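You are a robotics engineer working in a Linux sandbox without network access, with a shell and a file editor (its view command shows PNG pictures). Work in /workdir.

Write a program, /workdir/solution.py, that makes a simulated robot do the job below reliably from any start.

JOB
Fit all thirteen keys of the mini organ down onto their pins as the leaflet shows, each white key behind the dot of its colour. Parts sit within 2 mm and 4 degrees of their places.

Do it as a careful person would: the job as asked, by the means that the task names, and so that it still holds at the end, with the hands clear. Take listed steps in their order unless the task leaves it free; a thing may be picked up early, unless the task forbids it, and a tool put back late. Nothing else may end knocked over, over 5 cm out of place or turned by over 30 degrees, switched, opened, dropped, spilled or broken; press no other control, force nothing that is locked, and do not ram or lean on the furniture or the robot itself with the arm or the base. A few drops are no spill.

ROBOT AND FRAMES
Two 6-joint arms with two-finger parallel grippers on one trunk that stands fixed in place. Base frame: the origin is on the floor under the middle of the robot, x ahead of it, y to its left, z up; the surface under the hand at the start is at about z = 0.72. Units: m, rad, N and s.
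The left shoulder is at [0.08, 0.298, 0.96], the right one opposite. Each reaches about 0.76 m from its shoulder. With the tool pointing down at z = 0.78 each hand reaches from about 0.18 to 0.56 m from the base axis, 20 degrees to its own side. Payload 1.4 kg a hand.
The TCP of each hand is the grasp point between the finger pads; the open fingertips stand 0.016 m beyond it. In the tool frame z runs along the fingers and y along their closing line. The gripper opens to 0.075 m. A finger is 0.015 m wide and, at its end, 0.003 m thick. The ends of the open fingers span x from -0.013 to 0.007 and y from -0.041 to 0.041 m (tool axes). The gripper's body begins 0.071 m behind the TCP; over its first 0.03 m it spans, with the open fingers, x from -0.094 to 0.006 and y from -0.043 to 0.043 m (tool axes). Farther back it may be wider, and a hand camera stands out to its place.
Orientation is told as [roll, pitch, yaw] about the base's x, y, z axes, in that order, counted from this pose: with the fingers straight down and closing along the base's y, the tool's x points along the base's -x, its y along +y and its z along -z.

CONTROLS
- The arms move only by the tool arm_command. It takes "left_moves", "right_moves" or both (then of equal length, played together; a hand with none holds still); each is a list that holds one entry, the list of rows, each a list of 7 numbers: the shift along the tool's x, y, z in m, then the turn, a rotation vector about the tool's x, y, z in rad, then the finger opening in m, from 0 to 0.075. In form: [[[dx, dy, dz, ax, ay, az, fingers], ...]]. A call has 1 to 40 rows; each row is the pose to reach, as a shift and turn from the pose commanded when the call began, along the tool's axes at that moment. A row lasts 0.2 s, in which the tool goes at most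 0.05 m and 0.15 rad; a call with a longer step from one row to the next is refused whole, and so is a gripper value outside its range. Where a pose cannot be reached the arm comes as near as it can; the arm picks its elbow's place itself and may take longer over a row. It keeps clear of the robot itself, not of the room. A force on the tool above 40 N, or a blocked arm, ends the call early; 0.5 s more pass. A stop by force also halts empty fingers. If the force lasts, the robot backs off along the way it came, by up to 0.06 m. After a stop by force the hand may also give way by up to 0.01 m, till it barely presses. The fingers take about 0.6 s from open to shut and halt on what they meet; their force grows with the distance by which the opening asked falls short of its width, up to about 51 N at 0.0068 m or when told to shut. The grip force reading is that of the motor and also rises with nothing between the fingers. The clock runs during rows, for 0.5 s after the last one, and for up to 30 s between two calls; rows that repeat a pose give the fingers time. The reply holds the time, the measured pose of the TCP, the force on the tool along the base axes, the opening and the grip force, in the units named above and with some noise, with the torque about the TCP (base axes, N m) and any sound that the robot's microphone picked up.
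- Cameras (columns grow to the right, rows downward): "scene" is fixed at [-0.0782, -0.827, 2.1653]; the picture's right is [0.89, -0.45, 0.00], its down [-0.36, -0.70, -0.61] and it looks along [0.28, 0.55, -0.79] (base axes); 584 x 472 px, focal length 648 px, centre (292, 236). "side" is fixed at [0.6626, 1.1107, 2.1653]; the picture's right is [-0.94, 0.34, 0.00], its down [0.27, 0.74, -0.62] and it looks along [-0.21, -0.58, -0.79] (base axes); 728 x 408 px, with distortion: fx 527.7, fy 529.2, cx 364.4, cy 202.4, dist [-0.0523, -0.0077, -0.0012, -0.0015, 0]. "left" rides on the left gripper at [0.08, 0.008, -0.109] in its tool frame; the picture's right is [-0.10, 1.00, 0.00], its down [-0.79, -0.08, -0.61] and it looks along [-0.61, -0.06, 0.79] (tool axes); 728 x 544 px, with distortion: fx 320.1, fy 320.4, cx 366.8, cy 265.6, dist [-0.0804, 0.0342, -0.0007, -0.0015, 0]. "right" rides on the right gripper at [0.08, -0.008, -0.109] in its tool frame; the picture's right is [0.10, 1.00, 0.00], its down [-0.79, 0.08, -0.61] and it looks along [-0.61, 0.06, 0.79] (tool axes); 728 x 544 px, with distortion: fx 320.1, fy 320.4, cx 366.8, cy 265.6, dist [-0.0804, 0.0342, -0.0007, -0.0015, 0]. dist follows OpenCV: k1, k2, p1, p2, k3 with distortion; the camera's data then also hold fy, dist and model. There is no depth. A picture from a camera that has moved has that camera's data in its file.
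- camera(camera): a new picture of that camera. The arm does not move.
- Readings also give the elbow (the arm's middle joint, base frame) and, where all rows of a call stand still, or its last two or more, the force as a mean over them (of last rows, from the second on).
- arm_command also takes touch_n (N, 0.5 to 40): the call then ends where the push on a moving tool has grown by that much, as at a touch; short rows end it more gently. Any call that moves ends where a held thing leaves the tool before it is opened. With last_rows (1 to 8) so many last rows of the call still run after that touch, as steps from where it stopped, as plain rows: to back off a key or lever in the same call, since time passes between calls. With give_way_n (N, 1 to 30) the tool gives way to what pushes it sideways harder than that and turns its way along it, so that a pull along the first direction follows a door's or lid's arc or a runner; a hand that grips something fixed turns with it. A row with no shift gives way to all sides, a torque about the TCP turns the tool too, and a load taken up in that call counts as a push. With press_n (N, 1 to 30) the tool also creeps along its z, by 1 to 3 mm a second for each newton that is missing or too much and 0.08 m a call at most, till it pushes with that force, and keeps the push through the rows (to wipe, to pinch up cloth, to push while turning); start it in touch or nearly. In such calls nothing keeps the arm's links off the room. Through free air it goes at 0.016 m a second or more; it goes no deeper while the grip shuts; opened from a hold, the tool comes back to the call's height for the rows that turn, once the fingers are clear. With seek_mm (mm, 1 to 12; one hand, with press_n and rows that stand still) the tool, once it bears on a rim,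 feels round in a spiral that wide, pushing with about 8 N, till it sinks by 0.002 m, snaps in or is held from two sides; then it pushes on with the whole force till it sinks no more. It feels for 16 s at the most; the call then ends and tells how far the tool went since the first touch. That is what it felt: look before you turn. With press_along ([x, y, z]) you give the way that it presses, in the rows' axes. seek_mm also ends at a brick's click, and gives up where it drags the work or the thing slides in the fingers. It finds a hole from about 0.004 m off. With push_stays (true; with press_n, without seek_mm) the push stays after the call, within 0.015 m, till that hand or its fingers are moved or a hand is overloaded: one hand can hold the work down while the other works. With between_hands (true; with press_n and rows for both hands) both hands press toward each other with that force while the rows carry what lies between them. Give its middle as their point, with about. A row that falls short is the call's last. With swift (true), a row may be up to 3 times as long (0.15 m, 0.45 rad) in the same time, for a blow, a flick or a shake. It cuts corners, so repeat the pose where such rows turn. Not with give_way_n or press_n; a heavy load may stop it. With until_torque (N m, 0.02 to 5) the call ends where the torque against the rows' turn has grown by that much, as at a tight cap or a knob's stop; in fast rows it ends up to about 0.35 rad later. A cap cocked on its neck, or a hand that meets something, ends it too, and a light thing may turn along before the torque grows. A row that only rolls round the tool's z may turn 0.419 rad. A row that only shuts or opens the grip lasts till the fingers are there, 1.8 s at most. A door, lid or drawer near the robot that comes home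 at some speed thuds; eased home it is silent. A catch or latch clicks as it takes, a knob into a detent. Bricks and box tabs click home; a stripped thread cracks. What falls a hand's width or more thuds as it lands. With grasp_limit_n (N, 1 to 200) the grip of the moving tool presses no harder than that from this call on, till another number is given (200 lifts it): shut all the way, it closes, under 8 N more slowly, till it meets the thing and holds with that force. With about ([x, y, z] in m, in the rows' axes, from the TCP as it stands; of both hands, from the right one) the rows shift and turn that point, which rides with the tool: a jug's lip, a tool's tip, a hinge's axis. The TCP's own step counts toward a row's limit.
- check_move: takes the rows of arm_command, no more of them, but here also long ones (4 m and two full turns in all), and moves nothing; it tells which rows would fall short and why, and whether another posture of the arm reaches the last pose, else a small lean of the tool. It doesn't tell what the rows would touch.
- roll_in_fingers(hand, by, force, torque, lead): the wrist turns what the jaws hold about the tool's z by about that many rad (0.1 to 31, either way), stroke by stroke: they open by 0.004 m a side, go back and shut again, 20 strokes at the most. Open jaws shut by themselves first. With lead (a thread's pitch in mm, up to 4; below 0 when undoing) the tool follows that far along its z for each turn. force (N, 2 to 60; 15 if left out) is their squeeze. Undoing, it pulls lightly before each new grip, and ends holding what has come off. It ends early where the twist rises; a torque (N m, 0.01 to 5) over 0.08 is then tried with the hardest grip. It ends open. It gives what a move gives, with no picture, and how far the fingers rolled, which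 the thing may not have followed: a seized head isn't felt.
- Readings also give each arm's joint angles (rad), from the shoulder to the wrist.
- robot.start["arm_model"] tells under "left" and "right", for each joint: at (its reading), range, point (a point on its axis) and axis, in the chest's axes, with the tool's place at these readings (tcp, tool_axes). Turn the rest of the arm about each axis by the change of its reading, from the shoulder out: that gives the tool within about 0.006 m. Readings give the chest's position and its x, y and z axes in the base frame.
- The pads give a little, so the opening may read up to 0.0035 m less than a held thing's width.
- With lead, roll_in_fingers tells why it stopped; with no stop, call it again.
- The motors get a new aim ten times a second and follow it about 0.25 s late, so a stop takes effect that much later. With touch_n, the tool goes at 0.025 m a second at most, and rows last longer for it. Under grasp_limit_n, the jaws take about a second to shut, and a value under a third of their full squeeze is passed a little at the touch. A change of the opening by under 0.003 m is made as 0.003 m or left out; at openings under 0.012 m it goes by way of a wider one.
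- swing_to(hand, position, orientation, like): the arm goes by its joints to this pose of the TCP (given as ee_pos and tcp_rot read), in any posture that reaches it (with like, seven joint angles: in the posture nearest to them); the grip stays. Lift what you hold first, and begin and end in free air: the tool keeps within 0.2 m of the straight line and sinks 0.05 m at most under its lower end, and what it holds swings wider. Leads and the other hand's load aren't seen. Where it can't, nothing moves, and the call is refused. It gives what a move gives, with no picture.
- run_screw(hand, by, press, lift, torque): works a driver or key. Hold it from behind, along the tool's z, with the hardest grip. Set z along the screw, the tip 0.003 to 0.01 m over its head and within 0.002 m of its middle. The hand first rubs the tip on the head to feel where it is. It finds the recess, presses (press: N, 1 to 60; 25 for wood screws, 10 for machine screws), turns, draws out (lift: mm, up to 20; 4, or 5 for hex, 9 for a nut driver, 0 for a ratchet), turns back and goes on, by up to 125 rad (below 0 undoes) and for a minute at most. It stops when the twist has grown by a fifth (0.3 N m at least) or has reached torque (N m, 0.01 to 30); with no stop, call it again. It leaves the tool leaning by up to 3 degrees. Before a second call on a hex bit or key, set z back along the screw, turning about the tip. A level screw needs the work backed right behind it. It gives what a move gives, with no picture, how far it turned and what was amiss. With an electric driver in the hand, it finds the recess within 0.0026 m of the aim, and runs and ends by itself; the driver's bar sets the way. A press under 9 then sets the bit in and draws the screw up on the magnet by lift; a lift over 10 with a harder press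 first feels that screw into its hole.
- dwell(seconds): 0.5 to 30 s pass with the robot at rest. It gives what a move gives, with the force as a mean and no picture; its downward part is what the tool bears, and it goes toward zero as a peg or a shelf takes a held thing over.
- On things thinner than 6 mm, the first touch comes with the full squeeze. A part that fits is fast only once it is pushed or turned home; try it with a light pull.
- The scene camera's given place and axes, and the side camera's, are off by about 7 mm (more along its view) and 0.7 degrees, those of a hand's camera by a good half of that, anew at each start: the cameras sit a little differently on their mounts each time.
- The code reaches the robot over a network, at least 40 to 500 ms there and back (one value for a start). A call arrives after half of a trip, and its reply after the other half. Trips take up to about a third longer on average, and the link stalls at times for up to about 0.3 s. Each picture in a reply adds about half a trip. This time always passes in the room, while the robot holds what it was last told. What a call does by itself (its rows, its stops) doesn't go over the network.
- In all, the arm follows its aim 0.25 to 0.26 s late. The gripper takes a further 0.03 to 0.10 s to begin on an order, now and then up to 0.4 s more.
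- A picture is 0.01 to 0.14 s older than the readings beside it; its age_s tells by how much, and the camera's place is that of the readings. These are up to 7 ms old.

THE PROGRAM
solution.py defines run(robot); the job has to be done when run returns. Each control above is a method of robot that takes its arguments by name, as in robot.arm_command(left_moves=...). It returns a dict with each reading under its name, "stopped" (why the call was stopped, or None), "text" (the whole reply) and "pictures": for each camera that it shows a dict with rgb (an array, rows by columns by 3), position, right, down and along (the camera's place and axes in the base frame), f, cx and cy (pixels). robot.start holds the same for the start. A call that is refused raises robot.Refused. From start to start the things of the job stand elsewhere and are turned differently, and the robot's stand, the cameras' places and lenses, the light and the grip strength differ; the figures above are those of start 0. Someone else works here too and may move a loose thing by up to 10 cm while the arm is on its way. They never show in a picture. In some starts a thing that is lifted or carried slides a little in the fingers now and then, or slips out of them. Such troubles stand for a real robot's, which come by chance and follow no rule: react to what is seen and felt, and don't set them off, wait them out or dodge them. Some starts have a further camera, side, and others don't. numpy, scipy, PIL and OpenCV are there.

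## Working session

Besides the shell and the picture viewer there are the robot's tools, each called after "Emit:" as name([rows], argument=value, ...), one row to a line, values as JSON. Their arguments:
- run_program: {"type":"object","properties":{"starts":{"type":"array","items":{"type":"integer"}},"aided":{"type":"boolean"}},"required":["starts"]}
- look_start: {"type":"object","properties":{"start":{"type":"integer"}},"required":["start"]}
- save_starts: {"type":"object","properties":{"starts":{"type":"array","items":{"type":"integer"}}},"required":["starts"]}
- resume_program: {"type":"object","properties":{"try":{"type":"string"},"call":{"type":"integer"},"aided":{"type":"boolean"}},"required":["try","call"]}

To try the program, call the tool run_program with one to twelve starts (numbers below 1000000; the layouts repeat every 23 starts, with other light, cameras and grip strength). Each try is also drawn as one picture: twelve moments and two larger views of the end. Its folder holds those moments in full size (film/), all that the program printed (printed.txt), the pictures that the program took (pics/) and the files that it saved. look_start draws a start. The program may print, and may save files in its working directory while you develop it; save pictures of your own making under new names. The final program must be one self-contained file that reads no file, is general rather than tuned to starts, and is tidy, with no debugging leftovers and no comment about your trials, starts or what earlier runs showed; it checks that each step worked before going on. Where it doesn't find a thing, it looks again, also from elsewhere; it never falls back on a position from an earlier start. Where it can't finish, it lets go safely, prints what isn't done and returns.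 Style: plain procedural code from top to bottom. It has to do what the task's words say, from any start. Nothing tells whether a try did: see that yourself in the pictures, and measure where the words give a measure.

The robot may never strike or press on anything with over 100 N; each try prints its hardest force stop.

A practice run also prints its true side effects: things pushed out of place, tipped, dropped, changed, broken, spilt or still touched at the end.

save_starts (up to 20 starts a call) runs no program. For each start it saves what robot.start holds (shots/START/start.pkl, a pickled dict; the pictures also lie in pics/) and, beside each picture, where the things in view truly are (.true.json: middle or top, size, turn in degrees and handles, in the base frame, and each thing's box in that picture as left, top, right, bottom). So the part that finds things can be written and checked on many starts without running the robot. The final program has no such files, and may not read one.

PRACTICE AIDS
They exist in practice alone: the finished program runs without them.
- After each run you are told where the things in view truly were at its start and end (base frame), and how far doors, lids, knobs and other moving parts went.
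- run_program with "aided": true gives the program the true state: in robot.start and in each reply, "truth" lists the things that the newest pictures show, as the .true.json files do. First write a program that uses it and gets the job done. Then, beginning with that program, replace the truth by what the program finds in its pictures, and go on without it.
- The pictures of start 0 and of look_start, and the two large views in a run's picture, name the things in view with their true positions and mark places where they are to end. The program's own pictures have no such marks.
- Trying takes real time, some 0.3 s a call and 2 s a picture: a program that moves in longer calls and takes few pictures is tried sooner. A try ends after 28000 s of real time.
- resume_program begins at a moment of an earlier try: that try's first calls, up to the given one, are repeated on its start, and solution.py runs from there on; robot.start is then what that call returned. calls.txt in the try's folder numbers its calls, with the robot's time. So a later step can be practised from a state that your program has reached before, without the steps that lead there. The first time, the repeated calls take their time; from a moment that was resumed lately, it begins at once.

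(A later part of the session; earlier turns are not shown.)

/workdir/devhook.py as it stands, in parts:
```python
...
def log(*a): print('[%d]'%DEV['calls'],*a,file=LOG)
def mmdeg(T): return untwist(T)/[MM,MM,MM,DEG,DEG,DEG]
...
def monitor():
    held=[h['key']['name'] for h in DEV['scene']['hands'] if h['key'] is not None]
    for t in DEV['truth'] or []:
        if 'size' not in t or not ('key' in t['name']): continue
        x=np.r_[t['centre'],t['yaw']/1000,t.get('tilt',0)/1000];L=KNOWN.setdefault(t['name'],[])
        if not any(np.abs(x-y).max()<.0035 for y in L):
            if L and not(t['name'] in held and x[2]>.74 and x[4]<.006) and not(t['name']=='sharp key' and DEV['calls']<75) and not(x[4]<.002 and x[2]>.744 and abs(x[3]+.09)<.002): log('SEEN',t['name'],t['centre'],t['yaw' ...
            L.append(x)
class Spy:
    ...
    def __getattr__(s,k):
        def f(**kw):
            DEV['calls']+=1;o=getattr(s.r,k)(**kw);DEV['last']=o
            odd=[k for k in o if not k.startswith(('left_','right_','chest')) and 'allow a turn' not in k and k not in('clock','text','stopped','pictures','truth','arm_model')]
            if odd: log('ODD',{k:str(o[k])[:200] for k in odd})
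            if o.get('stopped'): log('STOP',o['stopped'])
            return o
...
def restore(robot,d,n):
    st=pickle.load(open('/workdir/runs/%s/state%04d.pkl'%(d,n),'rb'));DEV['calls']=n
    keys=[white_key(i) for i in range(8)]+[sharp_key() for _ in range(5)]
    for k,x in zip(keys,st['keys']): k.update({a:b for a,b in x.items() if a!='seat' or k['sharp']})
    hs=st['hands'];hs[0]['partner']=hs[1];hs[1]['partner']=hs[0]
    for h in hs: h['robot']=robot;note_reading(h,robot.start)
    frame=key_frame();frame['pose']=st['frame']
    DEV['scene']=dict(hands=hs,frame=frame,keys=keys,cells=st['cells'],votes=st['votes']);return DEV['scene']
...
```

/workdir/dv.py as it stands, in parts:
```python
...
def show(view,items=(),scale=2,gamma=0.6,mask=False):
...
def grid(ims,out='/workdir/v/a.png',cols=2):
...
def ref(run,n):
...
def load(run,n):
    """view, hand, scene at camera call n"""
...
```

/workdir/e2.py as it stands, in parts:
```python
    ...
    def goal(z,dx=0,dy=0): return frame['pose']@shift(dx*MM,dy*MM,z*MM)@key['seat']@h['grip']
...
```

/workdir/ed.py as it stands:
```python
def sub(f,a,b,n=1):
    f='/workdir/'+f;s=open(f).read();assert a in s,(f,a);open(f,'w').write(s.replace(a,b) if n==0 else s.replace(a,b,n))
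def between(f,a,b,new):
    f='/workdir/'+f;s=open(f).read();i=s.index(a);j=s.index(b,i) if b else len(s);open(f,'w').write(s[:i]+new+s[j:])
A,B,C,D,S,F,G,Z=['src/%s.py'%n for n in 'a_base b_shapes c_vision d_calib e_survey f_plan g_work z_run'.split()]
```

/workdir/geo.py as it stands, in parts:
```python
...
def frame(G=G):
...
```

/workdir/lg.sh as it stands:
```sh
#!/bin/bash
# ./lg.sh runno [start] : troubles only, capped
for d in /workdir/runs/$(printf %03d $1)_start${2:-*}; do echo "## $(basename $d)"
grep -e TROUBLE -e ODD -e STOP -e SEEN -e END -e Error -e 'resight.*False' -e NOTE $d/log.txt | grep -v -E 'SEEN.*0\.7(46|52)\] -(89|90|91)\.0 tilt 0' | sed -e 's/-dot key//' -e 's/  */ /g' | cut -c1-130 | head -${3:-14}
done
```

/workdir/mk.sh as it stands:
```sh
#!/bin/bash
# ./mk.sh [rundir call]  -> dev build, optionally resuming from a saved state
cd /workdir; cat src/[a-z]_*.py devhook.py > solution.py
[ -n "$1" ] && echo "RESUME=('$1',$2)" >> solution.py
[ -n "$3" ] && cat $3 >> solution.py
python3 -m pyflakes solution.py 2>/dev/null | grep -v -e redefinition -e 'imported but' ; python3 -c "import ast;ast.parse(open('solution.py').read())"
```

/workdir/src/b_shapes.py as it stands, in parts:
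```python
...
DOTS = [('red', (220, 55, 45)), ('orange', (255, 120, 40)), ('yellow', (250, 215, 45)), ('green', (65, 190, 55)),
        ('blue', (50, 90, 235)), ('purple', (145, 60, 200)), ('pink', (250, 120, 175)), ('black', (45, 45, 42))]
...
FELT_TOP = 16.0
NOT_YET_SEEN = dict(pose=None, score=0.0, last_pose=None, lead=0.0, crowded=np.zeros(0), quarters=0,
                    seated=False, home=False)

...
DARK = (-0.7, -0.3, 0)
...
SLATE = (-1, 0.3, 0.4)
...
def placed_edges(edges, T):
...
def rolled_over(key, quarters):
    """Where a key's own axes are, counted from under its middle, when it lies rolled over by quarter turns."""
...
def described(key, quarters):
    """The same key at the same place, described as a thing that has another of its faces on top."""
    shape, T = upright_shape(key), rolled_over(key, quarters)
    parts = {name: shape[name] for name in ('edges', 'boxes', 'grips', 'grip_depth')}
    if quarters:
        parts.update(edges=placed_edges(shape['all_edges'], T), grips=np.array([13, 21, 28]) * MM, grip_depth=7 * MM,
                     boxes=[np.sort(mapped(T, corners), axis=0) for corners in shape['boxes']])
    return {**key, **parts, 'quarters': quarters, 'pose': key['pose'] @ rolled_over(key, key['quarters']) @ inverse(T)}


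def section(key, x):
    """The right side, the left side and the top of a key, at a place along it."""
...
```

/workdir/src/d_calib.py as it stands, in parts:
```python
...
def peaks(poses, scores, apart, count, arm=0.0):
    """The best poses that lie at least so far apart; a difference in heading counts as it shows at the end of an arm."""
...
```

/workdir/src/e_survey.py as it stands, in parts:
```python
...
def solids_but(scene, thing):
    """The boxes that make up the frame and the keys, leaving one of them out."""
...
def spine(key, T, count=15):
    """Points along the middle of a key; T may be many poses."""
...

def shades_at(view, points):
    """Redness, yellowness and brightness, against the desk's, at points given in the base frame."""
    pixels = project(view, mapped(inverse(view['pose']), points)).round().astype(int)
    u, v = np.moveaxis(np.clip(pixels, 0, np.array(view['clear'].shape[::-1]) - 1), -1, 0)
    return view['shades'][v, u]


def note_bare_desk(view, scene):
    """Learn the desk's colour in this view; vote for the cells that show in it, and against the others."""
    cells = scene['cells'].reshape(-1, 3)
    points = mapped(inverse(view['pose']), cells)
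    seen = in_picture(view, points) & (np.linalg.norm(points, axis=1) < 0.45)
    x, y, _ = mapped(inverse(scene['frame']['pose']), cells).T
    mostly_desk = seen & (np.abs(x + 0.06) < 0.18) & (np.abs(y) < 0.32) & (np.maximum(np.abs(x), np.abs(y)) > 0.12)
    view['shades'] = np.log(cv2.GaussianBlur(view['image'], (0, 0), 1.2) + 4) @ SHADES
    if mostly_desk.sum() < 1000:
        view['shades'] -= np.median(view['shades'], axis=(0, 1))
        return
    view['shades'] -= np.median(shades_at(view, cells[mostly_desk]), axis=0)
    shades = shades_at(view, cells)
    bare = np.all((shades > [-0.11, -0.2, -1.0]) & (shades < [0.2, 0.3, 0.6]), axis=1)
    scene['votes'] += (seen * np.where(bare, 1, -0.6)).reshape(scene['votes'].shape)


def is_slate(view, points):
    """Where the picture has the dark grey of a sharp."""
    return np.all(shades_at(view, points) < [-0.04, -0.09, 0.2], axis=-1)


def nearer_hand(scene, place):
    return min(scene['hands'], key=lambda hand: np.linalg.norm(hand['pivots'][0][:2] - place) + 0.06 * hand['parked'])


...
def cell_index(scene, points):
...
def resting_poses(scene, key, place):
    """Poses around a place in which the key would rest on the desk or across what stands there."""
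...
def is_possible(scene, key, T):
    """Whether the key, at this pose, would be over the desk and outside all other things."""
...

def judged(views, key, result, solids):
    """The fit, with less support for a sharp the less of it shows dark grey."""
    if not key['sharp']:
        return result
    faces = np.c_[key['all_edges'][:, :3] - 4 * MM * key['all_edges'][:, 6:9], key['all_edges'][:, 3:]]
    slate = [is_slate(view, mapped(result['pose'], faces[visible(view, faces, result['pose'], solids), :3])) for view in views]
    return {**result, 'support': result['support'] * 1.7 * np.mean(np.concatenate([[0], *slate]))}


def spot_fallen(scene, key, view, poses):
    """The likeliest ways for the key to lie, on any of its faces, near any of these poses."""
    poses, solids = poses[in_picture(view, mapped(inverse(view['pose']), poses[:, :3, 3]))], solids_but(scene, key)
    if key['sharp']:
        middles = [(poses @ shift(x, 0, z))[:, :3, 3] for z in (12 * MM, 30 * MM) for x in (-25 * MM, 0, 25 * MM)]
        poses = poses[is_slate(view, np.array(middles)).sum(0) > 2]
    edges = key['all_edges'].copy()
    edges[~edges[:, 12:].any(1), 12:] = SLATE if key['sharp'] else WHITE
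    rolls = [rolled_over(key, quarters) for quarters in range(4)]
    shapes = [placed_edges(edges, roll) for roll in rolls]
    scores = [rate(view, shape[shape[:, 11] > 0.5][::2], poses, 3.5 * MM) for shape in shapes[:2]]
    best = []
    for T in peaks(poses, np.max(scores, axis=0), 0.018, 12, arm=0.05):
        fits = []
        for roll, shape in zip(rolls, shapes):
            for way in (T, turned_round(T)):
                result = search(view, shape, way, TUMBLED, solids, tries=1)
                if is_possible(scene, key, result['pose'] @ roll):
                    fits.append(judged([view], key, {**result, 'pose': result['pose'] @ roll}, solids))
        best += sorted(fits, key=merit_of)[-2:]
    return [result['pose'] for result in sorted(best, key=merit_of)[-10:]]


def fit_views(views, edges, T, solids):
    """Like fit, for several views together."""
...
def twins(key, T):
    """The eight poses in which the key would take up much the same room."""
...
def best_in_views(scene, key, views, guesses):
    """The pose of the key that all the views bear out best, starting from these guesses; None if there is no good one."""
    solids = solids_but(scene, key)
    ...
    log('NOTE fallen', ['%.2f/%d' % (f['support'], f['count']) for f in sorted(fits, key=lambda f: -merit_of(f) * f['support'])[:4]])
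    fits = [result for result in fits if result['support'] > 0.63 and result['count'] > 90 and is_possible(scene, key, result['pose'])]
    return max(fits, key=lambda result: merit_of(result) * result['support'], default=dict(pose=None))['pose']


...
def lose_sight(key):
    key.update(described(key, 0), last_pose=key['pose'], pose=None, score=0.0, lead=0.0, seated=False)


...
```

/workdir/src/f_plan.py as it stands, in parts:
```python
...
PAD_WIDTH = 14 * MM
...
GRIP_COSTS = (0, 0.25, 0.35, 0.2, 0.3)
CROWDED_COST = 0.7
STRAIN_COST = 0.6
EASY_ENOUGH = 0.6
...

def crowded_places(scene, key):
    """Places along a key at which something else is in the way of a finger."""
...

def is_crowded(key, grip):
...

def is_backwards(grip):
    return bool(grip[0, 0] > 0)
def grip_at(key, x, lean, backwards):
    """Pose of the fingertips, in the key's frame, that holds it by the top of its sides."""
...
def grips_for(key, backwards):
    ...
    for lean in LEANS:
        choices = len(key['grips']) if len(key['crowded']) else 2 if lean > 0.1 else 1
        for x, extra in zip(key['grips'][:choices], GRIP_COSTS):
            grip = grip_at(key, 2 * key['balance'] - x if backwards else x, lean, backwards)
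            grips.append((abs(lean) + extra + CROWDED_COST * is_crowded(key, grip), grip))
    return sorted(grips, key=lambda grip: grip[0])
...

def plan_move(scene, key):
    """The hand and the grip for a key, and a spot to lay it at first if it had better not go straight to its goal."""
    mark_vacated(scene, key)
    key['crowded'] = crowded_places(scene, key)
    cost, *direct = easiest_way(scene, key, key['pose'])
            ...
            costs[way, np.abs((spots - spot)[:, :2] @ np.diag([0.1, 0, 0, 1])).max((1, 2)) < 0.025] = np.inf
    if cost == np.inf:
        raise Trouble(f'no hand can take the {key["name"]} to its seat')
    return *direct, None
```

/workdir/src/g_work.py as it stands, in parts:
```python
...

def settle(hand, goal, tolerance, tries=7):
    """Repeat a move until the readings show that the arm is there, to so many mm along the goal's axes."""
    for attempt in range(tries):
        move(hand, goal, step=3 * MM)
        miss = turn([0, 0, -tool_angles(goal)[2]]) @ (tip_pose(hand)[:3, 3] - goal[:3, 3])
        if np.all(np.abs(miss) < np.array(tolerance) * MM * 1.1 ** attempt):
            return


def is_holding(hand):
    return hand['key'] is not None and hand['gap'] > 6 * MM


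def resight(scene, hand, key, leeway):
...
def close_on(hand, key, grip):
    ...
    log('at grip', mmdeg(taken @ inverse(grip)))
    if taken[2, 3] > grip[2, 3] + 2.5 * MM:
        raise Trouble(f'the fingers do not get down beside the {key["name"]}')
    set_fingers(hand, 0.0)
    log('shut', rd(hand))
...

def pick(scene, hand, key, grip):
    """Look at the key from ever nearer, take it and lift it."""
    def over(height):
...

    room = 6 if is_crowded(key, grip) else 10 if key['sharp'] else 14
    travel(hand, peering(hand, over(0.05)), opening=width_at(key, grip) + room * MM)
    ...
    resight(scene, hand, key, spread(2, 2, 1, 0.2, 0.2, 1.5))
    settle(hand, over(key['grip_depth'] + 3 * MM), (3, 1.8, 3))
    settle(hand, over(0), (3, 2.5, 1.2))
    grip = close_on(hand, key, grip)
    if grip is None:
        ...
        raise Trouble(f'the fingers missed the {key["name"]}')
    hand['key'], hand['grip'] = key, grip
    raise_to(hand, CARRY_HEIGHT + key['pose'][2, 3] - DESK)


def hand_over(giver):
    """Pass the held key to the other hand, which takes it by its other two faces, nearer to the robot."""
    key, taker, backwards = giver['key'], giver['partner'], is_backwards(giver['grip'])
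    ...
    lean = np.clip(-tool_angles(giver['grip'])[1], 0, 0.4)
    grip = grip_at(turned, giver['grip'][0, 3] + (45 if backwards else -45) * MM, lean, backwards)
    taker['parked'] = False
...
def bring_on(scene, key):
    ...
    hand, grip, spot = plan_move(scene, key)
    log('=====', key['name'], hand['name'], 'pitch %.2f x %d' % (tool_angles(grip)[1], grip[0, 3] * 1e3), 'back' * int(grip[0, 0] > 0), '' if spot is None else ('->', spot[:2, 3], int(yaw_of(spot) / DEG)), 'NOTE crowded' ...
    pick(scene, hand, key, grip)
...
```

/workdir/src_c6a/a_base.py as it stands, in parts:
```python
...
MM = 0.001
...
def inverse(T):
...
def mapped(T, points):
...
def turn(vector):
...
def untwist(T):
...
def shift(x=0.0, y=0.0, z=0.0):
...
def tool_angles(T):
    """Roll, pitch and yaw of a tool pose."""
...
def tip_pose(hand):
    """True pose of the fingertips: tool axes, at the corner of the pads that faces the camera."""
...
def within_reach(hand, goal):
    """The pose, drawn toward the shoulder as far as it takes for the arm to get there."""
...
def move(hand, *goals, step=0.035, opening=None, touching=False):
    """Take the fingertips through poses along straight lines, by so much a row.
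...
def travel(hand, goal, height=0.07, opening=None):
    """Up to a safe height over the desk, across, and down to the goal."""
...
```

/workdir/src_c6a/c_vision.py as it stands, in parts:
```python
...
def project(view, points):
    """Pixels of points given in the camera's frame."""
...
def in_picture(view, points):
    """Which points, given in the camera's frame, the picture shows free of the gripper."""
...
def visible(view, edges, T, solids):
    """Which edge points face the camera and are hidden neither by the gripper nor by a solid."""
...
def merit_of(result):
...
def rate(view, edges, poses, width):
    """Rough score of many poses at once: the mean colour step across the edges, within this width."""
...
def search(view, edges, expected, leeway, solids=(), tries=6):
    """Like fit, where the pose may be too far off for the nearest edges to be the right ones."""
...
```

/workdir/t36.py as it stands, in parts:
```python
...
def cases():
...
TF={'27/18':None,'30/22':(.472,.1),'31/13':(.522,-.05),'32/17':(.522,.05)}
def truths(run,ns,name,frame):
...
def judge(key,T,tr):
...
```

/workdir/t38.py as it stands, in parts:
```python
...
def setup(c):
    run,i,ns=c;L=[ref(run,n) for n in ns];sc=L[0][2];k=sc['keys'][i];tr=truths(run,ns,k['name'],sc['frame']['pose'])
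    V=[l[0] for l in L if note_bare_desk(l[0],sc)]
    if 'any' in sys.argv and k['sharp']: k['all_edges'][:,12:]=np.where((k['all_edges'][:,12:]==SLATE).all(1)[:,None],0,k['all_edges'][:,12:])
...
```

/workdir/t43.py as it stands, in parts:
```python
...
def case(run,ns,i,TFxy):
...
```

View /workdir/v/a.png

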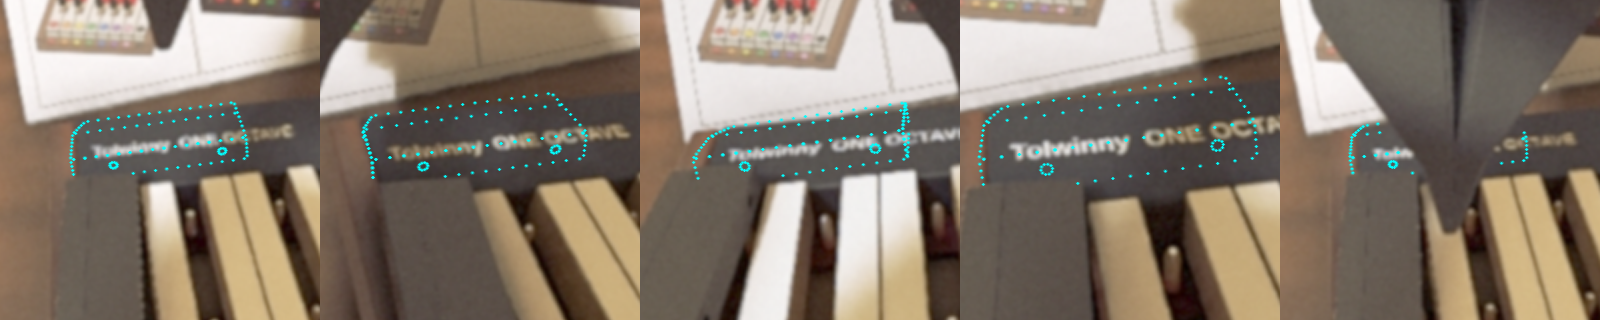

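```bash
cd /workdir && cat > t44.py <<'EOF'
from t43 import *
import t38
from multiprocessing import Pool
def slate_map(view,sc,key):
    m=np.all(view['shades']<[-.04,-.09,.2],axis=-1).astype(np.uint8)
    dark=[(sc['frame']['pose'],sc['frame']['boxes'][-1])]+[(o['pose'],c) for o in sc['keys'] if o['sharp'] and o is not key and o['pose'] is not None for c in o['boxes']]
    for T,c in dark:
        pts=np.array([[c[i,0],c[j,1],c[1,2]] for i in (0,1) for j in (0,1)]);P=mapped(inverse(view['pose'])@T,pts)
        if P[:,2].min()>.02: cv2.fillConvexPoly(m,cv2.convexHull(project(view,P).astype(np.int32)),0)
    return m
def f(c):
    if c[0]=='33/13': sc,key,V,tr=case('33/13',[366,368,370,372,374],[i for i,k in enumerate(ref('33/13',366)[2]['keys']) if k['pose'] is None][0],(.522,-.05))
    else: sc,key,V,tr=t38.setup(c)
    tr=[min(tr,key=lambda t:np.linalg.norm(t[0][:2]-key['last_pose'][:2,3]))]
    out=[];P0=resting_poses(sc,key,key['last_pose'][:2,3])
    for view in V:
        m=slate_map(view,sc,key);sv={**view,'image':np.dstack([100-40*m.astype(np.float32)]*3)};sv.pop('logs',None)
        poses=P0[in_picture(view, mapped(inverse(view['pose']), P0[:, :3, 3]))]
        mid=np.array([(poses @ shift(x, 0, z))[:, :3, 3] for z in (12 * MM, 30 * MM) for x in (-25 * MM, 0, 25 * MM)])
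        n=shades_at({**view,'shades':m},mid).sum(0);poses=poses[n>2]
        S=[]
        for q in (0,1):
            e=placed_edges(key['all_edges'],rolled_over(key,q));e=e[(e[:,11]>.5)&(np.abs(e[:,1]+.005)>.0005)];e[:,12:]=SLATE;a=rate(view,e,poses,3.5*MM);e[:,12:]=DARK;S.append([a,rate(sv,e,poses,3.5*MM)])
        S=np.array(S);o=[]
        for s in (S[:,0],S[:,1],S.sum(1)):
            P=peaks(poses,s.max(0),.018,60,.05);d=[judge(key,T,tr) for T in P]
            o.append(next((j for j,x in enumerate(d) if x[0]<18 and min(abs(x[2])%90,90-abs(x[2])%90)<14),-1))
        out.append(o)
    return c[:2],np.array(out).T.tolist()
if __name__=='__main__':
    for r in Pool(2).imap(f,[('33/13',8)]+[c for c in cases() if c[1]>=8]): print(*r)
EOF
export OMP_NUM_THREADS=1 OPENBLAS_NUM_THREADS=1; python3 t44.py | head -20
```

```text
('33/13', 8) [[4, 1, 18, 0, 4], [17, 15, 5, 2, 14], [4, 7, 3, 0, 1]]
('30/22', 8) []
('30/22', 9) []
('30/22', 10) []
('31/13', 8) []
('31/13', 9) []
('31/13', 10) []
('31/13', 11) []
('31/13', 12) []
('32/17', 8) []
('32/17', 9) []
('32/17', 10) []
```

```bash
cd /workdir && sed -i 's/V=\[l\[0\] for l in L if note_bare_desk(l\[0\],sc)\]/V=[l[0] for l in L];[note_bare_desk(v,sc) for v in V]/' t38.py; export OMP_NUM_THREADS=1 OPENBLAS_NUM_THREADS=1; python3 t44.py | head -20
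```

```text
('33/13', 8) [[4, 1, 18, 0, 4], [17, 15, 5, 2, 14], [4, 7, 3, 0, 1]]
('30/22', 8) [[1, 10, 1, -1, 0], [0, 0, 0, -1, 0], [0, 0, 1, -1, 0]]
('30/22', 9) [[6, 14, 4, -1, 3], [0, 0, 0, -1, 0], [0, 2, 1, -1, 1]]
('30/22', 10) [[0, 1, 0, 2, 4], [0, 1, 1, 15, 1], [0, 1, 0, 3, 1]]
('31/13', 8) [[3, 1, 3, 0, 0], [0, 0, 0, 0, 1], [1, 0, 1, 0, 0]]
('31/13', 9) [[2, 0, 4, 0, 0], [3, 2, 1, 0, 1], [0, 0, 0, 0, 0]]
('31/13', 10) [[23, 9, -1, -1, 29], [2, 22, -1, -1, 46], [5, 22, -1, -1, 48]]
('31/13', 11) [[9, 6, 35, -1, 4], [50, 4, 7, -1, -1], [-1, 18, 17, -1, 39]]
('31/13', 12) [[17, 25, 26, 12, 38], [6, -1, 7, 18, -1], [4, 54, 7, 10, 36]]
('32/17', 8) [[3, 1, 0, -1, 0], [3, 0, 0, -1, 0], [3, 0, 0, -1, 0]]
('32/17', 9) [[3, 0, 0, -1, 2], [2, 1, 0, -1, 0], [1, 0, 1, -1, 2]]
('32/17', 10) [[1, 2, 4, 0, 0], [0, 0, 0, 0, 0], [1, 0, 0, 0, 0]]
```

```bash
cd /workdir && cat > e1.py <<'EOF'
from ed import *
between(S,'def shades_at','def note_bare_desk','''def shown_at(view, image, points):
    """The values of an image made from this view, at points given in the base frame."""
    pixels = project(view, mapped(inverse(view['pose']), points)).round().astype(int)
    u, v = np.moveaxis(np.clip(pixels, 0, np.array(view['clear'].shape[::-1]) - 1), -1, 0)
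    return image[v, u]


''')
sub(S,"shades_at(view, ","shown_at(view, view['shades'], ",0)
between(S,'def is_slate','def nearer_hand','')
sub(S,"def judged",'''def slate_in(scene, view):
    """Mask of the pixels that have the dark grey of a sharp, leaving out the frame's panel and the known sharps."""
    slate = np.uint8(np.all(view['shades'] < [-0.04, -0.09, 0.2], axis=2))
    for thing in [scene['frame'], *scene['keys'][len(DOTS):]]:
        if thing['pose'] is not None:
            low, high = thing['boxes'][-1]
            top = [(x, y, high[2]) for x in (low[0], high[0]) for y in (low[1], high[1])]
            corners = project(view, mapped(inverse(view['pose']) @ thing['pose'], top)).astype(np.int32)
            cv2.fillConvexPoly(slate, cv2.convexHull(corners), 0)
    return slate


def judged''')
sub(S,"""    slate = [is_slate(view, mapped(result['pose'], faces[visible(view, faces, result['pose'], solids), :3])) for view in views]
""","""    points = mapped(result['pose'], faces[:, :3])
    slate = [shown_at(view, view['slate'], points[visible(view, faces, result['pose'], solids)]) for view in views]
""")
sub(S,"""        poses = poses[is_slate(view, np.array(middles)).sum(0) > 2]""","""        view['slate'] = slate_in(scene, view)
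        poses = poses[shown_at(view, view['slate'], middles).sum(0) > 2]""")
EOF
python3 e1.py; cat > t38.py <<'EOF'
from t36 import *
from multiprocessing import Pool
EXTRA=json.load(open('extra.json'))
def setup(c):
    run,i,ns=c[:3];L=[ref(run,n) for n in ns];sc=L[0][2]
    if len(c)>3: TF[run]=c[3];i=[j for j,k in enumerate(sc['keys']) if k['pose'] is None][0]
    k=sc['keys'][i];k['quarters']=0;tr=truths(run,ns,k['name'],sc['frame']['pose'])
    V=[l[0] for l in L];[note_bare_desk(v,sc) for v in V]
    return sc,k,V,tr
def one(c):
    sc,k,V,tr=setup(c);t=time.time();P=resting_poses(sc,k,k['last_pose'][:2,3]);so=solids_but(sc,k)
    per=[spot_fallen(sc,k,v,P) for v in V];s='%s %2d: '%tuple(c[:2])
    f=lambda r:'%.2f/%d(%.0f %.0f %.0f)'%(r['support'],r['count'],*judge(k,r['pose'],tr))
    s+=' '.join('%3.0f'%min([judge(k,T,tr)[0] for T in p]+[999]) for p in per)
    biv=lambda G:sorted([r for r in (judged(V,k,fit_views(V,k['all_edges'],T,so),so) for T in G) if is_possible(sc,k,r['pose'])],key=lambda r:-merit_of(r)*r['support'])
    fits=biv([T for p in per for T in p]+([] if k['seat'] is None else [sc['frame']['pose']@k['seat']]))
    fits=biv(twins(k,fits[0]['pose']))+fits;fits.sort(key=lambda r:merit_of(r)*r['support'],reverse=True)
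    other=[r for r in fits if judge(k,r['pose'],tr)[0]>25];tw=[r for r in fits if np.linalg.norm(untwist(inverse(r['pose'])@fits[0]['pose'])[3:])>.8 and not any(r is o for o in other)]
    s+=' => '+f(fits[0])+' twin '+(f(tw[0]) if tw else '-')+' other '+(f(other[0]) if other else '-')
    return s,fits[0]['pose']
if __name__=='__main__':
    cv2.setNumThreads(1);out=[]
    C=EXTRA+([] if 'extra' in sys.argv else cases())
    for s,p in Pool(2).imap(one,[c for c in C if c[1]>=8 or 'sharp' not in sys.argv]): print(s,flush=True);out.append(p)
EOF
echo '[["33/13",8,[366,368,370,372,374],[0.522,-0.05]]]' > extra.json;  export OMP_NUM_THREADS=1 OPENBLAS_NUM_THREADS=1; python3 t38.py sharp 2>&1 | head -20
```

```text
33/13  8:   4   9  29   5   6 => 0.68/315(4 3 177) twin 0.64/236(8 3 -2) other 0.45/219(35 -5 -1)
30/22  8:   3   5   3   5   3 => 0.90/398(3 1 -1) twin 0.80/336(4 2 179) other 0.38/138(42 1 -1)
30/22  9:  23   3  24  50  11 => 0.99/182(1 4 -178) twin 0.79/173(1 -10 2) other 0.34/180(46 2 -176)
30/22 10:   5   6   5   7   5 => 1.14/362(4 0 -178) twin 0.98/298(4 -3 2) other 0.09/70(31 7 64)
31/13  8:  12   4   3   4   3 => 1.05/411(4 0 1) twin 0.81/299(4 2 -179) other 0.40/171(43 4 8)
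31/13  9:   2   2   2   4   4 => 0.94/380(1 2 -1) twin 0.85/290(5 2 -180) other 0.47/219(35 9 2)
31/13 10:   1   1   2  11   2 => 0.90/535(4 0 -0) twin 0.88/379(3 2 90) other 0.39/233(54 -79 -4)
31/13 11:   5   6   6   4   4 => 1.32/398(5 -1 180) twin 1.11/352(6 1 -0) other 0.54/189(34 12 -93)
31/13 12:   3   9   6   4   2 => 0.74/388(1 2 -1) twin 0.98/213(1 2 -1) other 0.52/227(31 12 -0)
32/17  8:   5   3   7  83   5 => 1.11/289(4 1 -174) twin 0.98/239(8 -12 6) other 0.09/153(89 163 -77)
32/17  9:   3   3   7  15   1 => 1.05/286(3 0 -0) twin 0.91/230(4 -11 -0) other 0.48/84(28 75 -1)
32/17 10:   4   8   3   8   6 => 0.74/362(2 -0 4) twin 0.59/267(2 -0 -177) other 0.31/156(27 -28 142)
```

```bash
cd /workdir && cat > e1.py <<'EOF'
from ed import *
sub(S,"result['support'] > 0.63 and","result['support'] > 0.59 and")
sub(F,"    if cost == np.inf:\n","    if cost == np.inf:\n        lose_sight(key)\n")
sub('devhook.py',"if L and not(","if L and DEV['calls']>DEV.get('quiet',0) and not(")
sub('devhook.py',"DEV['calls']=n\n","DEV['calls']=n;DEV['quiet']=n+8\n")
EOF
python3 e1.py; ./mk.sh 027_start13 350 x3a.py
```

```text
(no output)
```

Emit:
resume_program(try="027_start13", call=350, aided=true)

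```text
start 13: the program ran to its end; ended at 1429 s after 455 calls; force stops 1, the hardest at 41 N; side effects: none; picture: runs/034_start13/film.png
truly, at the start (base frame, m): red-dot key middle [0.418, 0.205, 0.73], turned -102.0 degrees; orange-dot key middle [0.541, -0.201, 0.73], turned -91.0 degrees; yellow-dot key middle [0.568, 0.105, 0.73], turned -92.0 degrees; green-dot key middle [0.389, -0.296, 0.73], turned -91.0 degrees; blue-dot key middle [0.355, -0.228, 0.73], turned -91.0 degrees; purple-dot key middle [0.573, 0.197, 0.73], turned -76.0 degrees; pink-dot key middle [0.553, -0.312, 0.73], turned 55.0 degrees; black-dot key middle [0.379, 0.129, 0.73], turned -101.0 degrees; sharp key middle [0.352, 0.06, 0.736], turned -76.0 degrees; sharp key middle [0.316, 0.011, 0.736], turned -78.0 degrees; sharp key middle [0.314, -0.035, 0.736], turned -103.0 degrees; sharp key middle [0.319, -0.091, 0.736], turned -98.0 degrees; sharp key middle [0.307, -0.165, 0.736], turned 130.0 degrees; key frame middle [0.522, -0.05, 0.736], turned -90.0 degrees; album tin middle [0.348, 0.355, 0.728], turned -6.0 degrees; badge box middle [0.463, 0.355, 0.728], turned 7.0 degrees
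truly, at the end (base frame, m): red-dot key middle [0.505, 0.032, 0.746], turned -90.0 degrees; orange-dot key middle [0.505, 0.009, 0.746], turned -90.0 degrees; yellow-dot key middle [0.506, -0.015, 0.746], turned -90.0 degrees; green-dot key middle [0.506, -0.038, 0.746], turned -90.0 degrees; blue-dot key middle [0.506, -0.062, 0.746], turned -90.0 degrees; purple-dot key middle [0.506, -0.085, 0.746], turned -90.0 degrees; pink-dot key middle [0.506, -0.109, 0.746], turned -90.0 degrees; black-dot key middle [0.505, -0.132, 0.746], turned -90.0 degrees; sharp key middle [0.531, 0.023, 0.752], turned -90.0 degrees; sharp key middle [0.531, -0.048, 0.752], turned -90.0 degrees; sharp key middle [0.531, -0.005, 0.752], turned -90.0 degrees; sharp key middle [0.53, -0.074, 0.752], turned -89.0 degrees; sharp key middle [0.531, -0.1, 0.752], turned -90.0 degrees; album tin middle [0.348, 0.355, 0.728], turned -6.0 degrees; badge box middle [0.463, 0.355, 0.728], turned 7.0 degrees; brown mailer right inner wall middle [0.423, 0.481, 0.721], turned to 0.0 degrees (shut 90.0, open 0.0)
truly, parts that move: brown mailer right inner wall turns from 90 (shut) to 0 (open) degrees: 0 at the start, 0 to 0 on the way, 0 at the end
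All thirteen keys are down on their pins.
```

```bash
cd /workdir && ./lg.sh 34 13 70
```

```text
## 034_start13
[364] TROUBLE INJECTED drop roll
[366] SEEN sharp key [0.529, 0.034, 0.763] 91.0 tilt 90 prev [ 307. -165. 736. 130. 0.]
[374] NOTE fallen ['0.99/346', '0.61/201', '0.58/216', '0.55/175']
[374] NOTE fallen ['0.99/349', '0.64/194', '0.57/197', '0.57/193']
[374] NOTE lies 3 [522.2 40.14 754.21] [ 0.91 -0.88 0.35]
[374] ===== sharp key right pitch -0.55 x 13 NOTE fallen
[377] NOTE resight sharp key True 0.64 70 [-1.64 -2.2 6.51 -0.26 0.75 0.61]
[379] NOTE resight sharp key True 0.66 72 [ 0.36 0.79 -1.46 0.47 -0.2 -0.45]
[385] SEEN sharp key [0.387, -0.006, 0.86] -91.0 tilt 46 prev [529. 34. 763. 91. 90.]
[388] NOTE passing 0.32 48 [-1.77 0.92 2.1 2.96 0.58 -0.53]
[390] NOTE passing 0.40 34 [ 0.64 -0.83 -0.12 0.42 0.59 -1.26]
[405] SEEN sharp key [0.305, 0.105, 0.736] -175.0 tilt 0 prev [ 304. 106. 770. -175. 1.]
[452] SEEN sharp key [0.342, 0.034, 0.736] -127.0 tilt 0 prev [ 342. 33. 778. -127. 1.]
[462] TROUBLE INJECTED drop roll
[464] SEEN sharp key [0.351, -0.036, 0.726] 69.0 tilt 90 prev [ 342. 34. 736. -127. 0.]
[464] SEEN sharp key [0.305, -0.058, 0.726] 70.0 tilt 90 prev [351. -36. 726. 69. 90.]
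[472] NOTE fallen ['0.90/127', '0.90/121', '0.78/159', '0.67/187']
[472] NOTE fallen ['1.05/145', '0.85/137', '0.66/106', '0.69/92']
[472] NOTE lies 1 [298.96 -57.94 720.16] [ 3.16 -4.13 -18.67]
[472] ===== sharp key left pitch 0.00 x 13 NOTE crowded NOTE fallen
[476] NOTE resight sharp key True 0.52 55 [-2.54 -0.5 -2.04 -0.41 1.1 0.43]
[478] SEEN sharp key [0.319, -0.093, 0.736] -98.0 tilt 4 prev [305. -58. 726. 70. 90.]
[478] NOTE resight sharp key True 0.69 72 [ 0.36 0.27 -0.8 -0.68 1.06 -0.1 ]
[486] TROUBLE the fingers do not get down beside the sharp key
[488] ===== sharp key left pitch 0.00 x 13 NOTE crowded NOTE fallen
[491] NOTE resight sharp key True 0.59 50 [-0.51 0.1 1.17 0.06 -2. 0.52]
[493] NOTE resight sharp key True 0.67 71 [ 0.3 -0.83 -1.44 0.3 2.17 -0.37]
[501] ODD {'stops so far': '1, the hardest at 41 N', 'stopped in row 3 (left hand)': 'the force on the tool passed its limit at 41
[501] STOP stopped in row 3 (left hand): the force on the tool passed its limit at 41 N (the readings are from after the stop); th
[501] TROUBLE stopped in row 3 (left hand): the force on the tool passed its limit at 41 N (the readings are from after the stop);
[502] ODD {'stops so far': '1, the hardest at 41 N'}
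[503] ODD {'stops so far': '1, the hardest at 41 N'}
[503] ===== sharp key left pitch 0.00 x 13 NOTE crowded NOTE fallen
[504] ODD {'stops so far': '1, the hardest at 41 N'}
[505] ODD {'stops so far': '1, the hardest at 41 N'}
[506] NOTE resight sharp key True 0.55 47 [-1.1 1.08 3.07 0.33 -3.43 0.22]
[507] ODD {'stops so far': '1, the hardest at 41 N'}
[508] NOTE resight sharp key True 0.56 59 [ 1.64 -0.3 -2.45 0.15 3.47 -0.14]
[509] ODD {'stops so far': '1, the hardest at 41 N'}
[510] ODD {'stops so far': '1, the hardest at 41 N'}
[511] ODD {'stops so far': '1, the hardest at 41 N'}
[512] ODD {'stops so far': '1, the hardest at 41 N'}
[513] ODD {'stops so far': '1, the hardest at 41 N'}
[514] ODD {'stops so far': '1, the hardest at 41 N'}
[515] ODD {'stops so far': '1, the hardest at 41 N'}
[516] SEEN sharp key [0.384, 0.005, 0.864] -94.0 tilt 43 prev [319. -93. 736. -98. 4.]
[517] ODD {'stops so far': '1, the hardest at 41 N'}
[518] ODD {'stops so far': '1, the hardest at 41 N'}
[519] NOTE passing 0.82 104 [-1.44 0.4 0.08 -0.97 0.5 -0.3 ]
[520] ODD {'stops so far': '1, the hardest at 41 N'}
[521] NOTE passing 0.84 82 [-0.05 0.06 -0.22 -0.2 -0.04 -0.14]
[522] ODD {'stops so far': '1, the hardest at 41 N'}
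[523] ODD {'stops so far': '1, the hardest at 41 N'}
[524] ODD {'stops so far': '1, the hardest at 41 N'}
[525] ODD {'stops so far': '1, the hardest at 41 N'}
[526] ODD {'stops so far': '1, the hardest at 41 N'}
[527] ODD {'stops so far': '1, the hardest at 41 N'}
[528] ODD {'stops so far': '1, the hardest at 41 N'}
[530] ODD {'stops so far': '1, the hardest at 41 N'}
[531] ODD {'stops so far': '1, the hardest at 41 N'}
[532] ODD {'stops so far': '1, the hardest at 41 N'}
[533] ODD {'stops so far': '1, the hardest at 41 N'}
[534] ODD {'stops so far': '1, the hardest at 41 N'}
[535] ODD {'stops so far': '1, the hardest at 41 N'}
[536] SEEN sharp key [0.36, 0.051, 0.736] 17.0 tilt 0 prev [360. 51. 778. 17. 1.]
[537] ODD {'stops so far': '1, the hardest at 41 N'}
[539] ODD {'stops so far': '1, the hardest at 41 N'}
[540] ODD {'stops so far': '1, the hardest at 41 N'}
[541] ODD {'stops so far': '1, the hardest at 41 N'}
[542] ODD {'stops so far': '1, the hardest at 41 N'}
```

```bash
cd /workdir && sed -i "s/'truth','arm_model')\]/'truth','arm_model','stops so far') and not k.startswith('stopped in')]/" devhook.py && sed -i 's/-e ODD //' lg.sh; ./lg.sh 34 13 200 | awk -F'[][]' '$2>536' | grep -v -e SEEN -e resight| head -40; sed -n '/^\[478\]/,/^\[502\]/p' runs/034_start13/log.txt | cut -c1-140 | grep -v ODD | head -30; python3 -c "
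from dv import *
ims=[]
for n in (388,390,478,493):
    v,h,sc=load('34/13',n);ims.append(show(v,scale=1)[130:,130:580])
grid(ims,cols=4)"
```

```text
[564] TROUBLE the sharp key is not where it was
[575] NOTE fallen ['1.16/337', '1.16/313', '1.13/305', '1.07/316']
[575] NOTE fallen ['1.13/304', '0.88/304', '0.94/254', '0.84/243']
[575] NOTE lies 1 [344.45 -33.2 719.44] [ -0.05 -0.67 -22.79]
[575] ===== sharp key left pitch 0.00 x 13 NOTE fallen
[592] NOTE passing 0.90 76 [-0.92 0.83 -0.03 0.29 0.56 -0.28]
[594] NOTE passing 0.87 73 [ 0.03 0.02 -0.18 -0.22 -0.15 -0.07]
[619] TROUBLE INJECTED drop way
[631] NOTE fallen ['1.07/392', '0.99/358', '0.80/279', '0.82/238']
[631] NOTE fallen ['1.07/386', '0.73/254', '0.69/229', '0.64/230']
[631] NOTE lies 0 [437.83 -10.17 758.97] [-0.91 -3.02 53.96]
[631] ===== sharp key right pitch -0.30 x -4 NOTE fallen
[670] TROUBLE INJECTED drop roll
[680] NOTE fallen ['1.02/340', '0.79/257', '0.53/136', '0.36/178']
[680] NOTE fallen ['1.01/339', '0.90/287', '0.80/283', '0.82/254']
[680] NOTE lies 3 [438.08 -51.86 758.79] [-1.38 0.73 4.91]
[680] ===== sharp key right pitch -0.05 x 13 NOTE fallen
[693] NOTE passing 0.77 94 [-0.81 -2.25 3.34 -0.95 1.31 1.66]
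[695] NOTE passing 0.72 78 [-0.02 -0.08 -0.41 -0.07 -0.4 -0.2 ]
[765] TROUBLE INJECTED drop way
[775] NOTE fallen ['0.99/439', '0.96/422', '0.68/353', '0.69/298']
[775] NOTE fallen ['0.98/430', '0.77/329', '0.68/263', '0.67/252']
[775] NOTE lies 0 [ 446.41 -135.32 755.78] [ 0.39 -0.23 51.44]
[775] ===== sharp key right pitch -0.20 x -4 NOTE fallen
[805] END 13 seated 805s
[478] SEEN sharp key [0.319, -0.093, 0.736] -98.0 tilt 4 prev [305. -58. 726.  70.  90.]
[478] NOTE resight sharp key True 0.69 72 [ 0.36  0.27 -0.8  -0.68  1.06 -0.1 ]
[479]       move [ 1.49 -1.28  0.92] inno [ 1.42  1.03 -7.39  2.5   7.15  6.2 ] slack [-1.  1. -1. -1. -1. -1.] 
[480]       move [ 0.82 -0.7   4.2 ] inno [ -1.02  -2.04 -13.86  17.26  -1.29  -1.85] slack [-1.  1.  1. -1. -1. -1.] 
[481]       move [ 1.23 -0.97  4.66] inno [ -1.15  -3.08 -14.17  17.06   0.02  -0.07] slack [ 1.  1.  1. -1.  1.  1.] 
[482]       move [ 1.17 -0.94  4.36] inno [ -0.98  -2.76 -13.49  16.07   0.01   0.1 ] slack [ 1.    1.    1.   -1.    0.95  1.  ] 
[483]       move [ 0.6  -1.23  4.05] inno [  0.39  -2.65 -12.42  14.94   0.11   1.36] slack [ 1.    1.    1.   -1.    0.88  0.8 ] 
[484]       move [ 0.75 -0.89  3.83] inno [-1.02 -4.67 -7.76 10.51  0.83 -2.65] slack [ 0.22  1.    1.   -1.    0.57 -1.  ] 
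[485]       move [ 0.53 -1.19  3.87] inno [-2.02 -7.78 -2.    4.7  -1.81 -3.98] slack [-0.55  1.    1.   -1.   -1.    1.  ] 
[486]       move [ 0.63 -0.99  3.59] inno [ 1.84 -6.68 -2.96  5.84  0.15 -0.11] slack [-0.88  1.    1.   -1.    1.    1.  ] 
[486] at grip [ 1.05 -0.62  3.54 -0.12 -0.18 -0.01]
[486] TROUBLE the fingers do not get down beside the sharp key
[487]       move [ -0.88   3.22 -12.24] inno [ -2.53   9.1   34.33 -37.73  -0.9   -3.05] slack [-1.   -1.   -1.    1.    0.98 -1.  ] 
[488]       move [-0.42  0.58  0.51] inno [ 0.1  -0.49 -0.73  4.01  0.46  0.24] slack [-1.   -1.   -1.    1.    0.98 -1.  ] 
[488] ===== sharp key left pitch 0.00 x 13   NOTE crowded NOTE fallen
[489]       move [ 1.3  -2.66  3.86] inno [ 0.76 -6.44 -5.7   0.8   0.47  6.19] slack [ 1.  1. -1. -1.  1.  1.] 
[490]       move [-0.06 -0.13  0.18] inno [ 0.33  0.02 -0.85  0.55 -0.34 -2.37] slack [ 0.55  1.    1.   -1.    0.07 -1.  ] 
[491] NOTE resight sharp key True 0.59 50 [-0.51  0.1   1.17  0.06 -2.    0.52]
[492]       move [-3.11 -0.61  6.24] inno [  2.3   -3.4  -18.    32.96  -9.75  -0.77] slack [ 1.  1.  1. -1.  1.  1.] 
[493] NOTE resight sharp key True 0.67 71 [ 0.3  -0.83 -1.44  0.3   2.17 -0.37]
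[494]       move [-3.83  1.6  16.22] inno [  0.74 -35.38   2.73  40.3   -9.53  -5.38] slack [-1.  1. -1.  1. -1. -1.] 
[495]       move [-3.82  1.32 15.51] inno [  0.28 -18.29 -25.35  63.08 -11.99  -7.34] slack [-1.  1. -1. -1.  1.  1.] 
[496]       move [-3.78  0.9  14.22] inno [ -1.64 -19.5  -17.77  52.68 -17.63  -6.38] slack [-1.  1.  1. -1.  1.  1.] 
[497]       move [-3.34  0.77 12.98] inno [ -2.96 -17.53 -16.77  48.05 -16.55  -7.76] slack [ 1.  1.  1. -1.  1.  1.] 
[498]       move [-3.94  0.37 12.06] inno [  0.34  -1.5  -42.33  68.93 -16.15  -9.07] slack [ 1.  1.  1. -1.  1.  1.] 
[499]       move [-3.21  0.22 11.18] inno [ -3.44  -9.   -25.85  50.9  -13.3   -7.85] slack [ 0.32  1.    1.   -1.    1.    1.  ] 
[500]       move [-4.32  2.06  6.35] inno [ -1.57   0.   -21.5   45.3  -12.78  -9.14] slack [-0.36  1.    1.   -1.    1.    1.  ] 
[501] STOP stopped in row 3 (left hand): the force on the tool passed its limit at 41 N (the readings are from after the stop); the commande
[501] TROUBLE stopped in row 3 (left hand): the force on the tool passed its limit at 41 N (the readings are from after the stop); the comma
```

View /workdir/v/a.png

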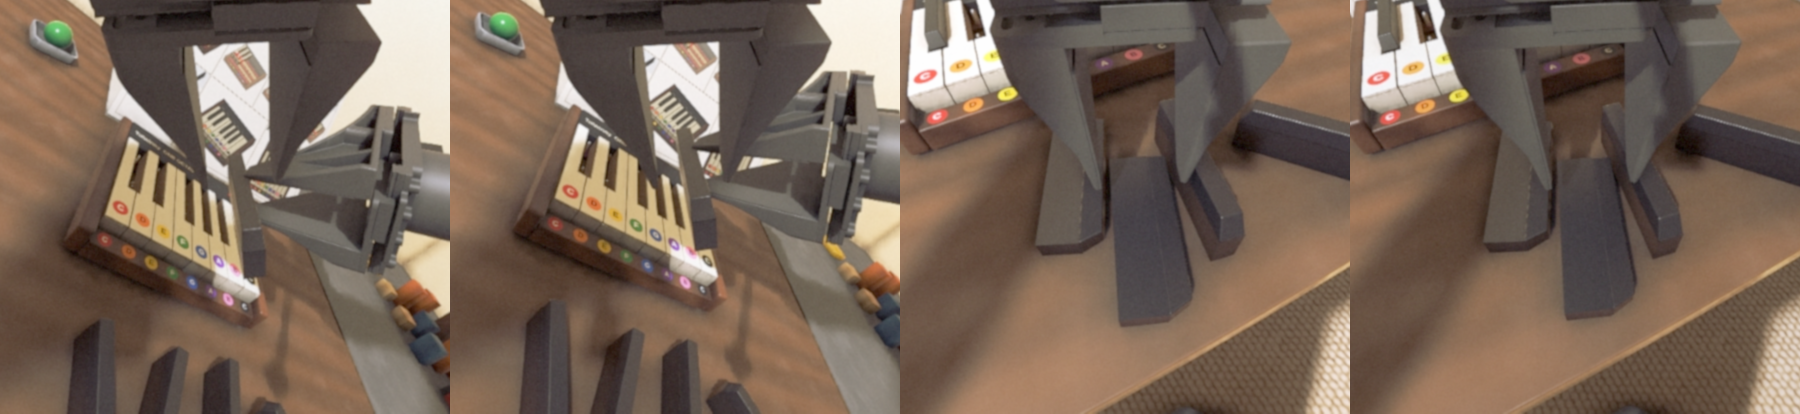

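```bash
cd /workdir && cat > e1.py <<'EOF'
from ed import *
sub(B,"crowded=np.zeros(0), quarters=0,\n                    seated=False, home=False)","quarters=0, crowded=(), barred=(),\n                    seated=False, home=False)")
sub(B,"grips=np.array([13, 21, 28]) * MM","grips=np.array([13, -32, -39, 21, -11]) * MM")
sub(S,"lead=0.0, seated=False)","lead=0.0, barred=(), seated=False)")
sub(F,"CROWDED_COST = 0.7\n","CROWDED_COST = 0.12\nAMPLE_GAP = 15\n")
between(F,'def crowded_places','def is_backwards','''def crowded_places(scene, key, T):
    """Places along a key, at this pose, where something else is in the way of a finger, and how near that is in mm."""
    places = [(x, side, gap) for x in np.arange(-0.5, 0.5, 0.02) * key['length'] for side in (0, 1) for gap in range(3, AMPLE_GAP, 3)]
    points = [(x, section(key, x)[side] + (2 * side - 1) * gap * MM, section(key, x)[2] - key['grip_depth']) for x, side, gap in places]
    taken = np.zeros(len(points), bool)
    for place, corners in solids_but(scene, key):
        inside = mapped(inverse(place) @ T, points)
        taken |= np.all((inside > corners[0]) & (inside < corners[1]), axis=1)
    return [(x, gap) for (x, _, gap), is_taken in zip(places, taken) if is_taken]


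def pad_middle(grip):
    return mapped(grip, [-PAD_WIDTH / 2, 0, 0])[0]


def finger_gap(crowded, grip):
    """The room for the fingers beside the key at this grip, in mm."""
    middle = pad_middle(grip)
    return min((gap for x, gap in crowded if abs(x - middle) < 11 * MM), default=AMPLE_GAP)


''')
sub(F,"if len(key['crowded']) else 2","if key['crowded'] else 2")
sub(F,"CROWDED_COST * is_crowded(key, grip)","CROWDED_COST * (AMPLE_GAP - finger_gap(key['crowded'], grip))")
sub(F,"key['crowded'] = crowded_places(scene, key)","key['crowded'] = [*crowded_places(scene, key, key['pose']), *((x, 3) for x in key['barred'])]")
sub(F,"def plan_move",'''def way_out(scene, key, grip):
    """A pose close by to which a hemmed-in key can slide and where the fingers fit beside it, if there is one."""
    right, left, top = section(key, grip[0, 3])
    sideways = (0, -20, 20) if top < 1.2 * (left - right) else (0,)
    slides = sorted(((x, y) for x in (0, -20, 20, -45, 45) for y in sideways), key=np.linalg.norm)[1:]
    for x, y in slides:
        path = [key['pose'] @ shift(share * x * MM, share * y * MM) for share in (0.5, 1)]
        crowded = crowded_places(scene, key, path[-1])
        on_desk_top = np.mean(scene['votes'][cell_index(scene, spine(key, path[-1]))] > 0) > 0.6
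        if on_desk_top and all(is_possible(scene, key, T) for T in path) and any(
                finger_gap(crowded, grip_at(key, place, 0, False)) > 9 for place in key['grips']):
            return path[-1]
    return None


def plan_move''')
between(G,'def settle','def is_holding','''def settle(hand, goal, tolerance, tries=7):
    """Repeat a move until the arm is there, to so many mm along the goal's axes; tells whether nothing held it up."""
    held_up = 0
    for attempt in range(tries):
        move(hand, goal, step=3 * MM)
        miss = turn([0, 0, -tool_angles(goal)[2]]) @ (tip_pose(hand)[:3, 3] - goal[:3, 3])
        held_up = held_up + 1 if miss[2] > 3.3 * MM else 0
        if held_up > 2 or miss[2] > 8 * MM or np.all(np.abs(miss) < np.array(tolerance) * MM * 1.1 ** attempt):
            break
    return not held_up


''')
sub(G,"""    if taken[2, 3] > grip[2, 3] + 2.5 * MM:
        raise""","""    if taken[2, 3] > grip[2, 3] + 2.5 * MM:
        key['barred'] += (pad_middle(grip),)
        raise""")
sub(G,"6 if is_crowded(key, grip) else","6 if finger_gap(key['crowded'], grip) < AMPLE_GAP else")
sub(G,"""    settle(hand, over(key['grip_depth'] + 3 * MM), (3, 1.8, 3))
    settle(hand, over(0), (3, 2.5, 1.2))
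""","""    if settle(hand, over(key['grip_depth'] + 3 * MM), (3, 1.8, 3)):
        settle(hand, over(0), (3, 2.5, 1.2))
""")
sub(G,"    hand['key'], hand['grip'] = key, grip\n","    hand['key'], hand['grip'], key['barred'] = key, grip, ()\n")
sub(G,"def hand_over",'''def slide(hand, key, grip, spot):
    """Press lightly on top of a key with the shut fingers, and draw it over the desk."""
    start, end = (T @ shift(z=key['grip_depth']) @ grip for T in (key['pose'], spot))
    travel(hand, within_reach(hand, shift(z=25 * MM) @ start), opening=0.0)
    settle(hand, within_reach(hand, shift(z=5 * MM) @ start), (3, 2, 3))
    move(hand, *(within_reach(hand, shift(z=-5 * MM) @ T) for T in (start, end)), step=3 * MM, touching=True)
    key['pose'] = spot
    lose_sight(key)


def hand_over''')
sub(G,"which takes it by its other two faces, nearer to the robot.","which takes it by its other two faces, toward its other end.")
sub(G,"giver['grip'][0, 3] + (45 if backwards else -45) * MM","giver['grip'][0, 3] - np.copysign(45 * MM, pad_middle(giver['grip']))")
sub(G,"""    pick(scene, hand, key, grip)
    if spot""","""    freer = way_out(scene, key, grip) if finger_gap(key['crowded'], grip) < 9 else None
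    if freer is not None:
        log('NOTE slide', mmdeg(inverse(key['pose']) @ freer))
        return slide(hand, key, grip, freer)
    pick(scene, hand, key, grip)
    if spot""")
sub(G,"'NOTE crowded' * (len(key['crowded']) > 0)","'NOTE crowded %d' % finger_gap(key['crowded'], grip) * (len(key['crowded']) > 0)")
EOF
python3 e1.py; cat > t45.py <<'EOF'
import re,glob,numpy as np
# how often was a free move held up by >3.3 mm in small settle steps?
z=[]
for f in glob.glob('runs/027_*/log.txt'):
    L=open(f).read().split('\n');run=[]
    for l in L:
        m=re.search(r'move \[\s*(\S+)\s+(\S+)\s+([^\]\s]+)\s*\]',l)
        if m: run.append(float(m[3]))
        elif 'at grip' in l: z.append(run);run=[]
        else: run=[]
print(len(z),np.bincount([len(r) for r in z]),sorted([max(r) for r in z])[-12:],[r for r in z if max(r)>3.3][:10])
EOF
python3 t45.py | cut -c1-900
```

```text
143 [  0   0 110  23   7   1   1   1] [1.94, 1.97, 2.0, 2.19, 2.36, 2.54, 3.09, 3.1, 3.61, 3.77, 5.14, 6.59] [[6.59, -6.56, -4.27, 0.95, -5.58, -1.21], [2.13, -1.23, 5.14, -3.98, 1.56], [-2.51, 3.77, -1.16, -0.84], [3.61, 0.11, 2.03, 2.79, -1.7, 1.78, -1.7]]
```

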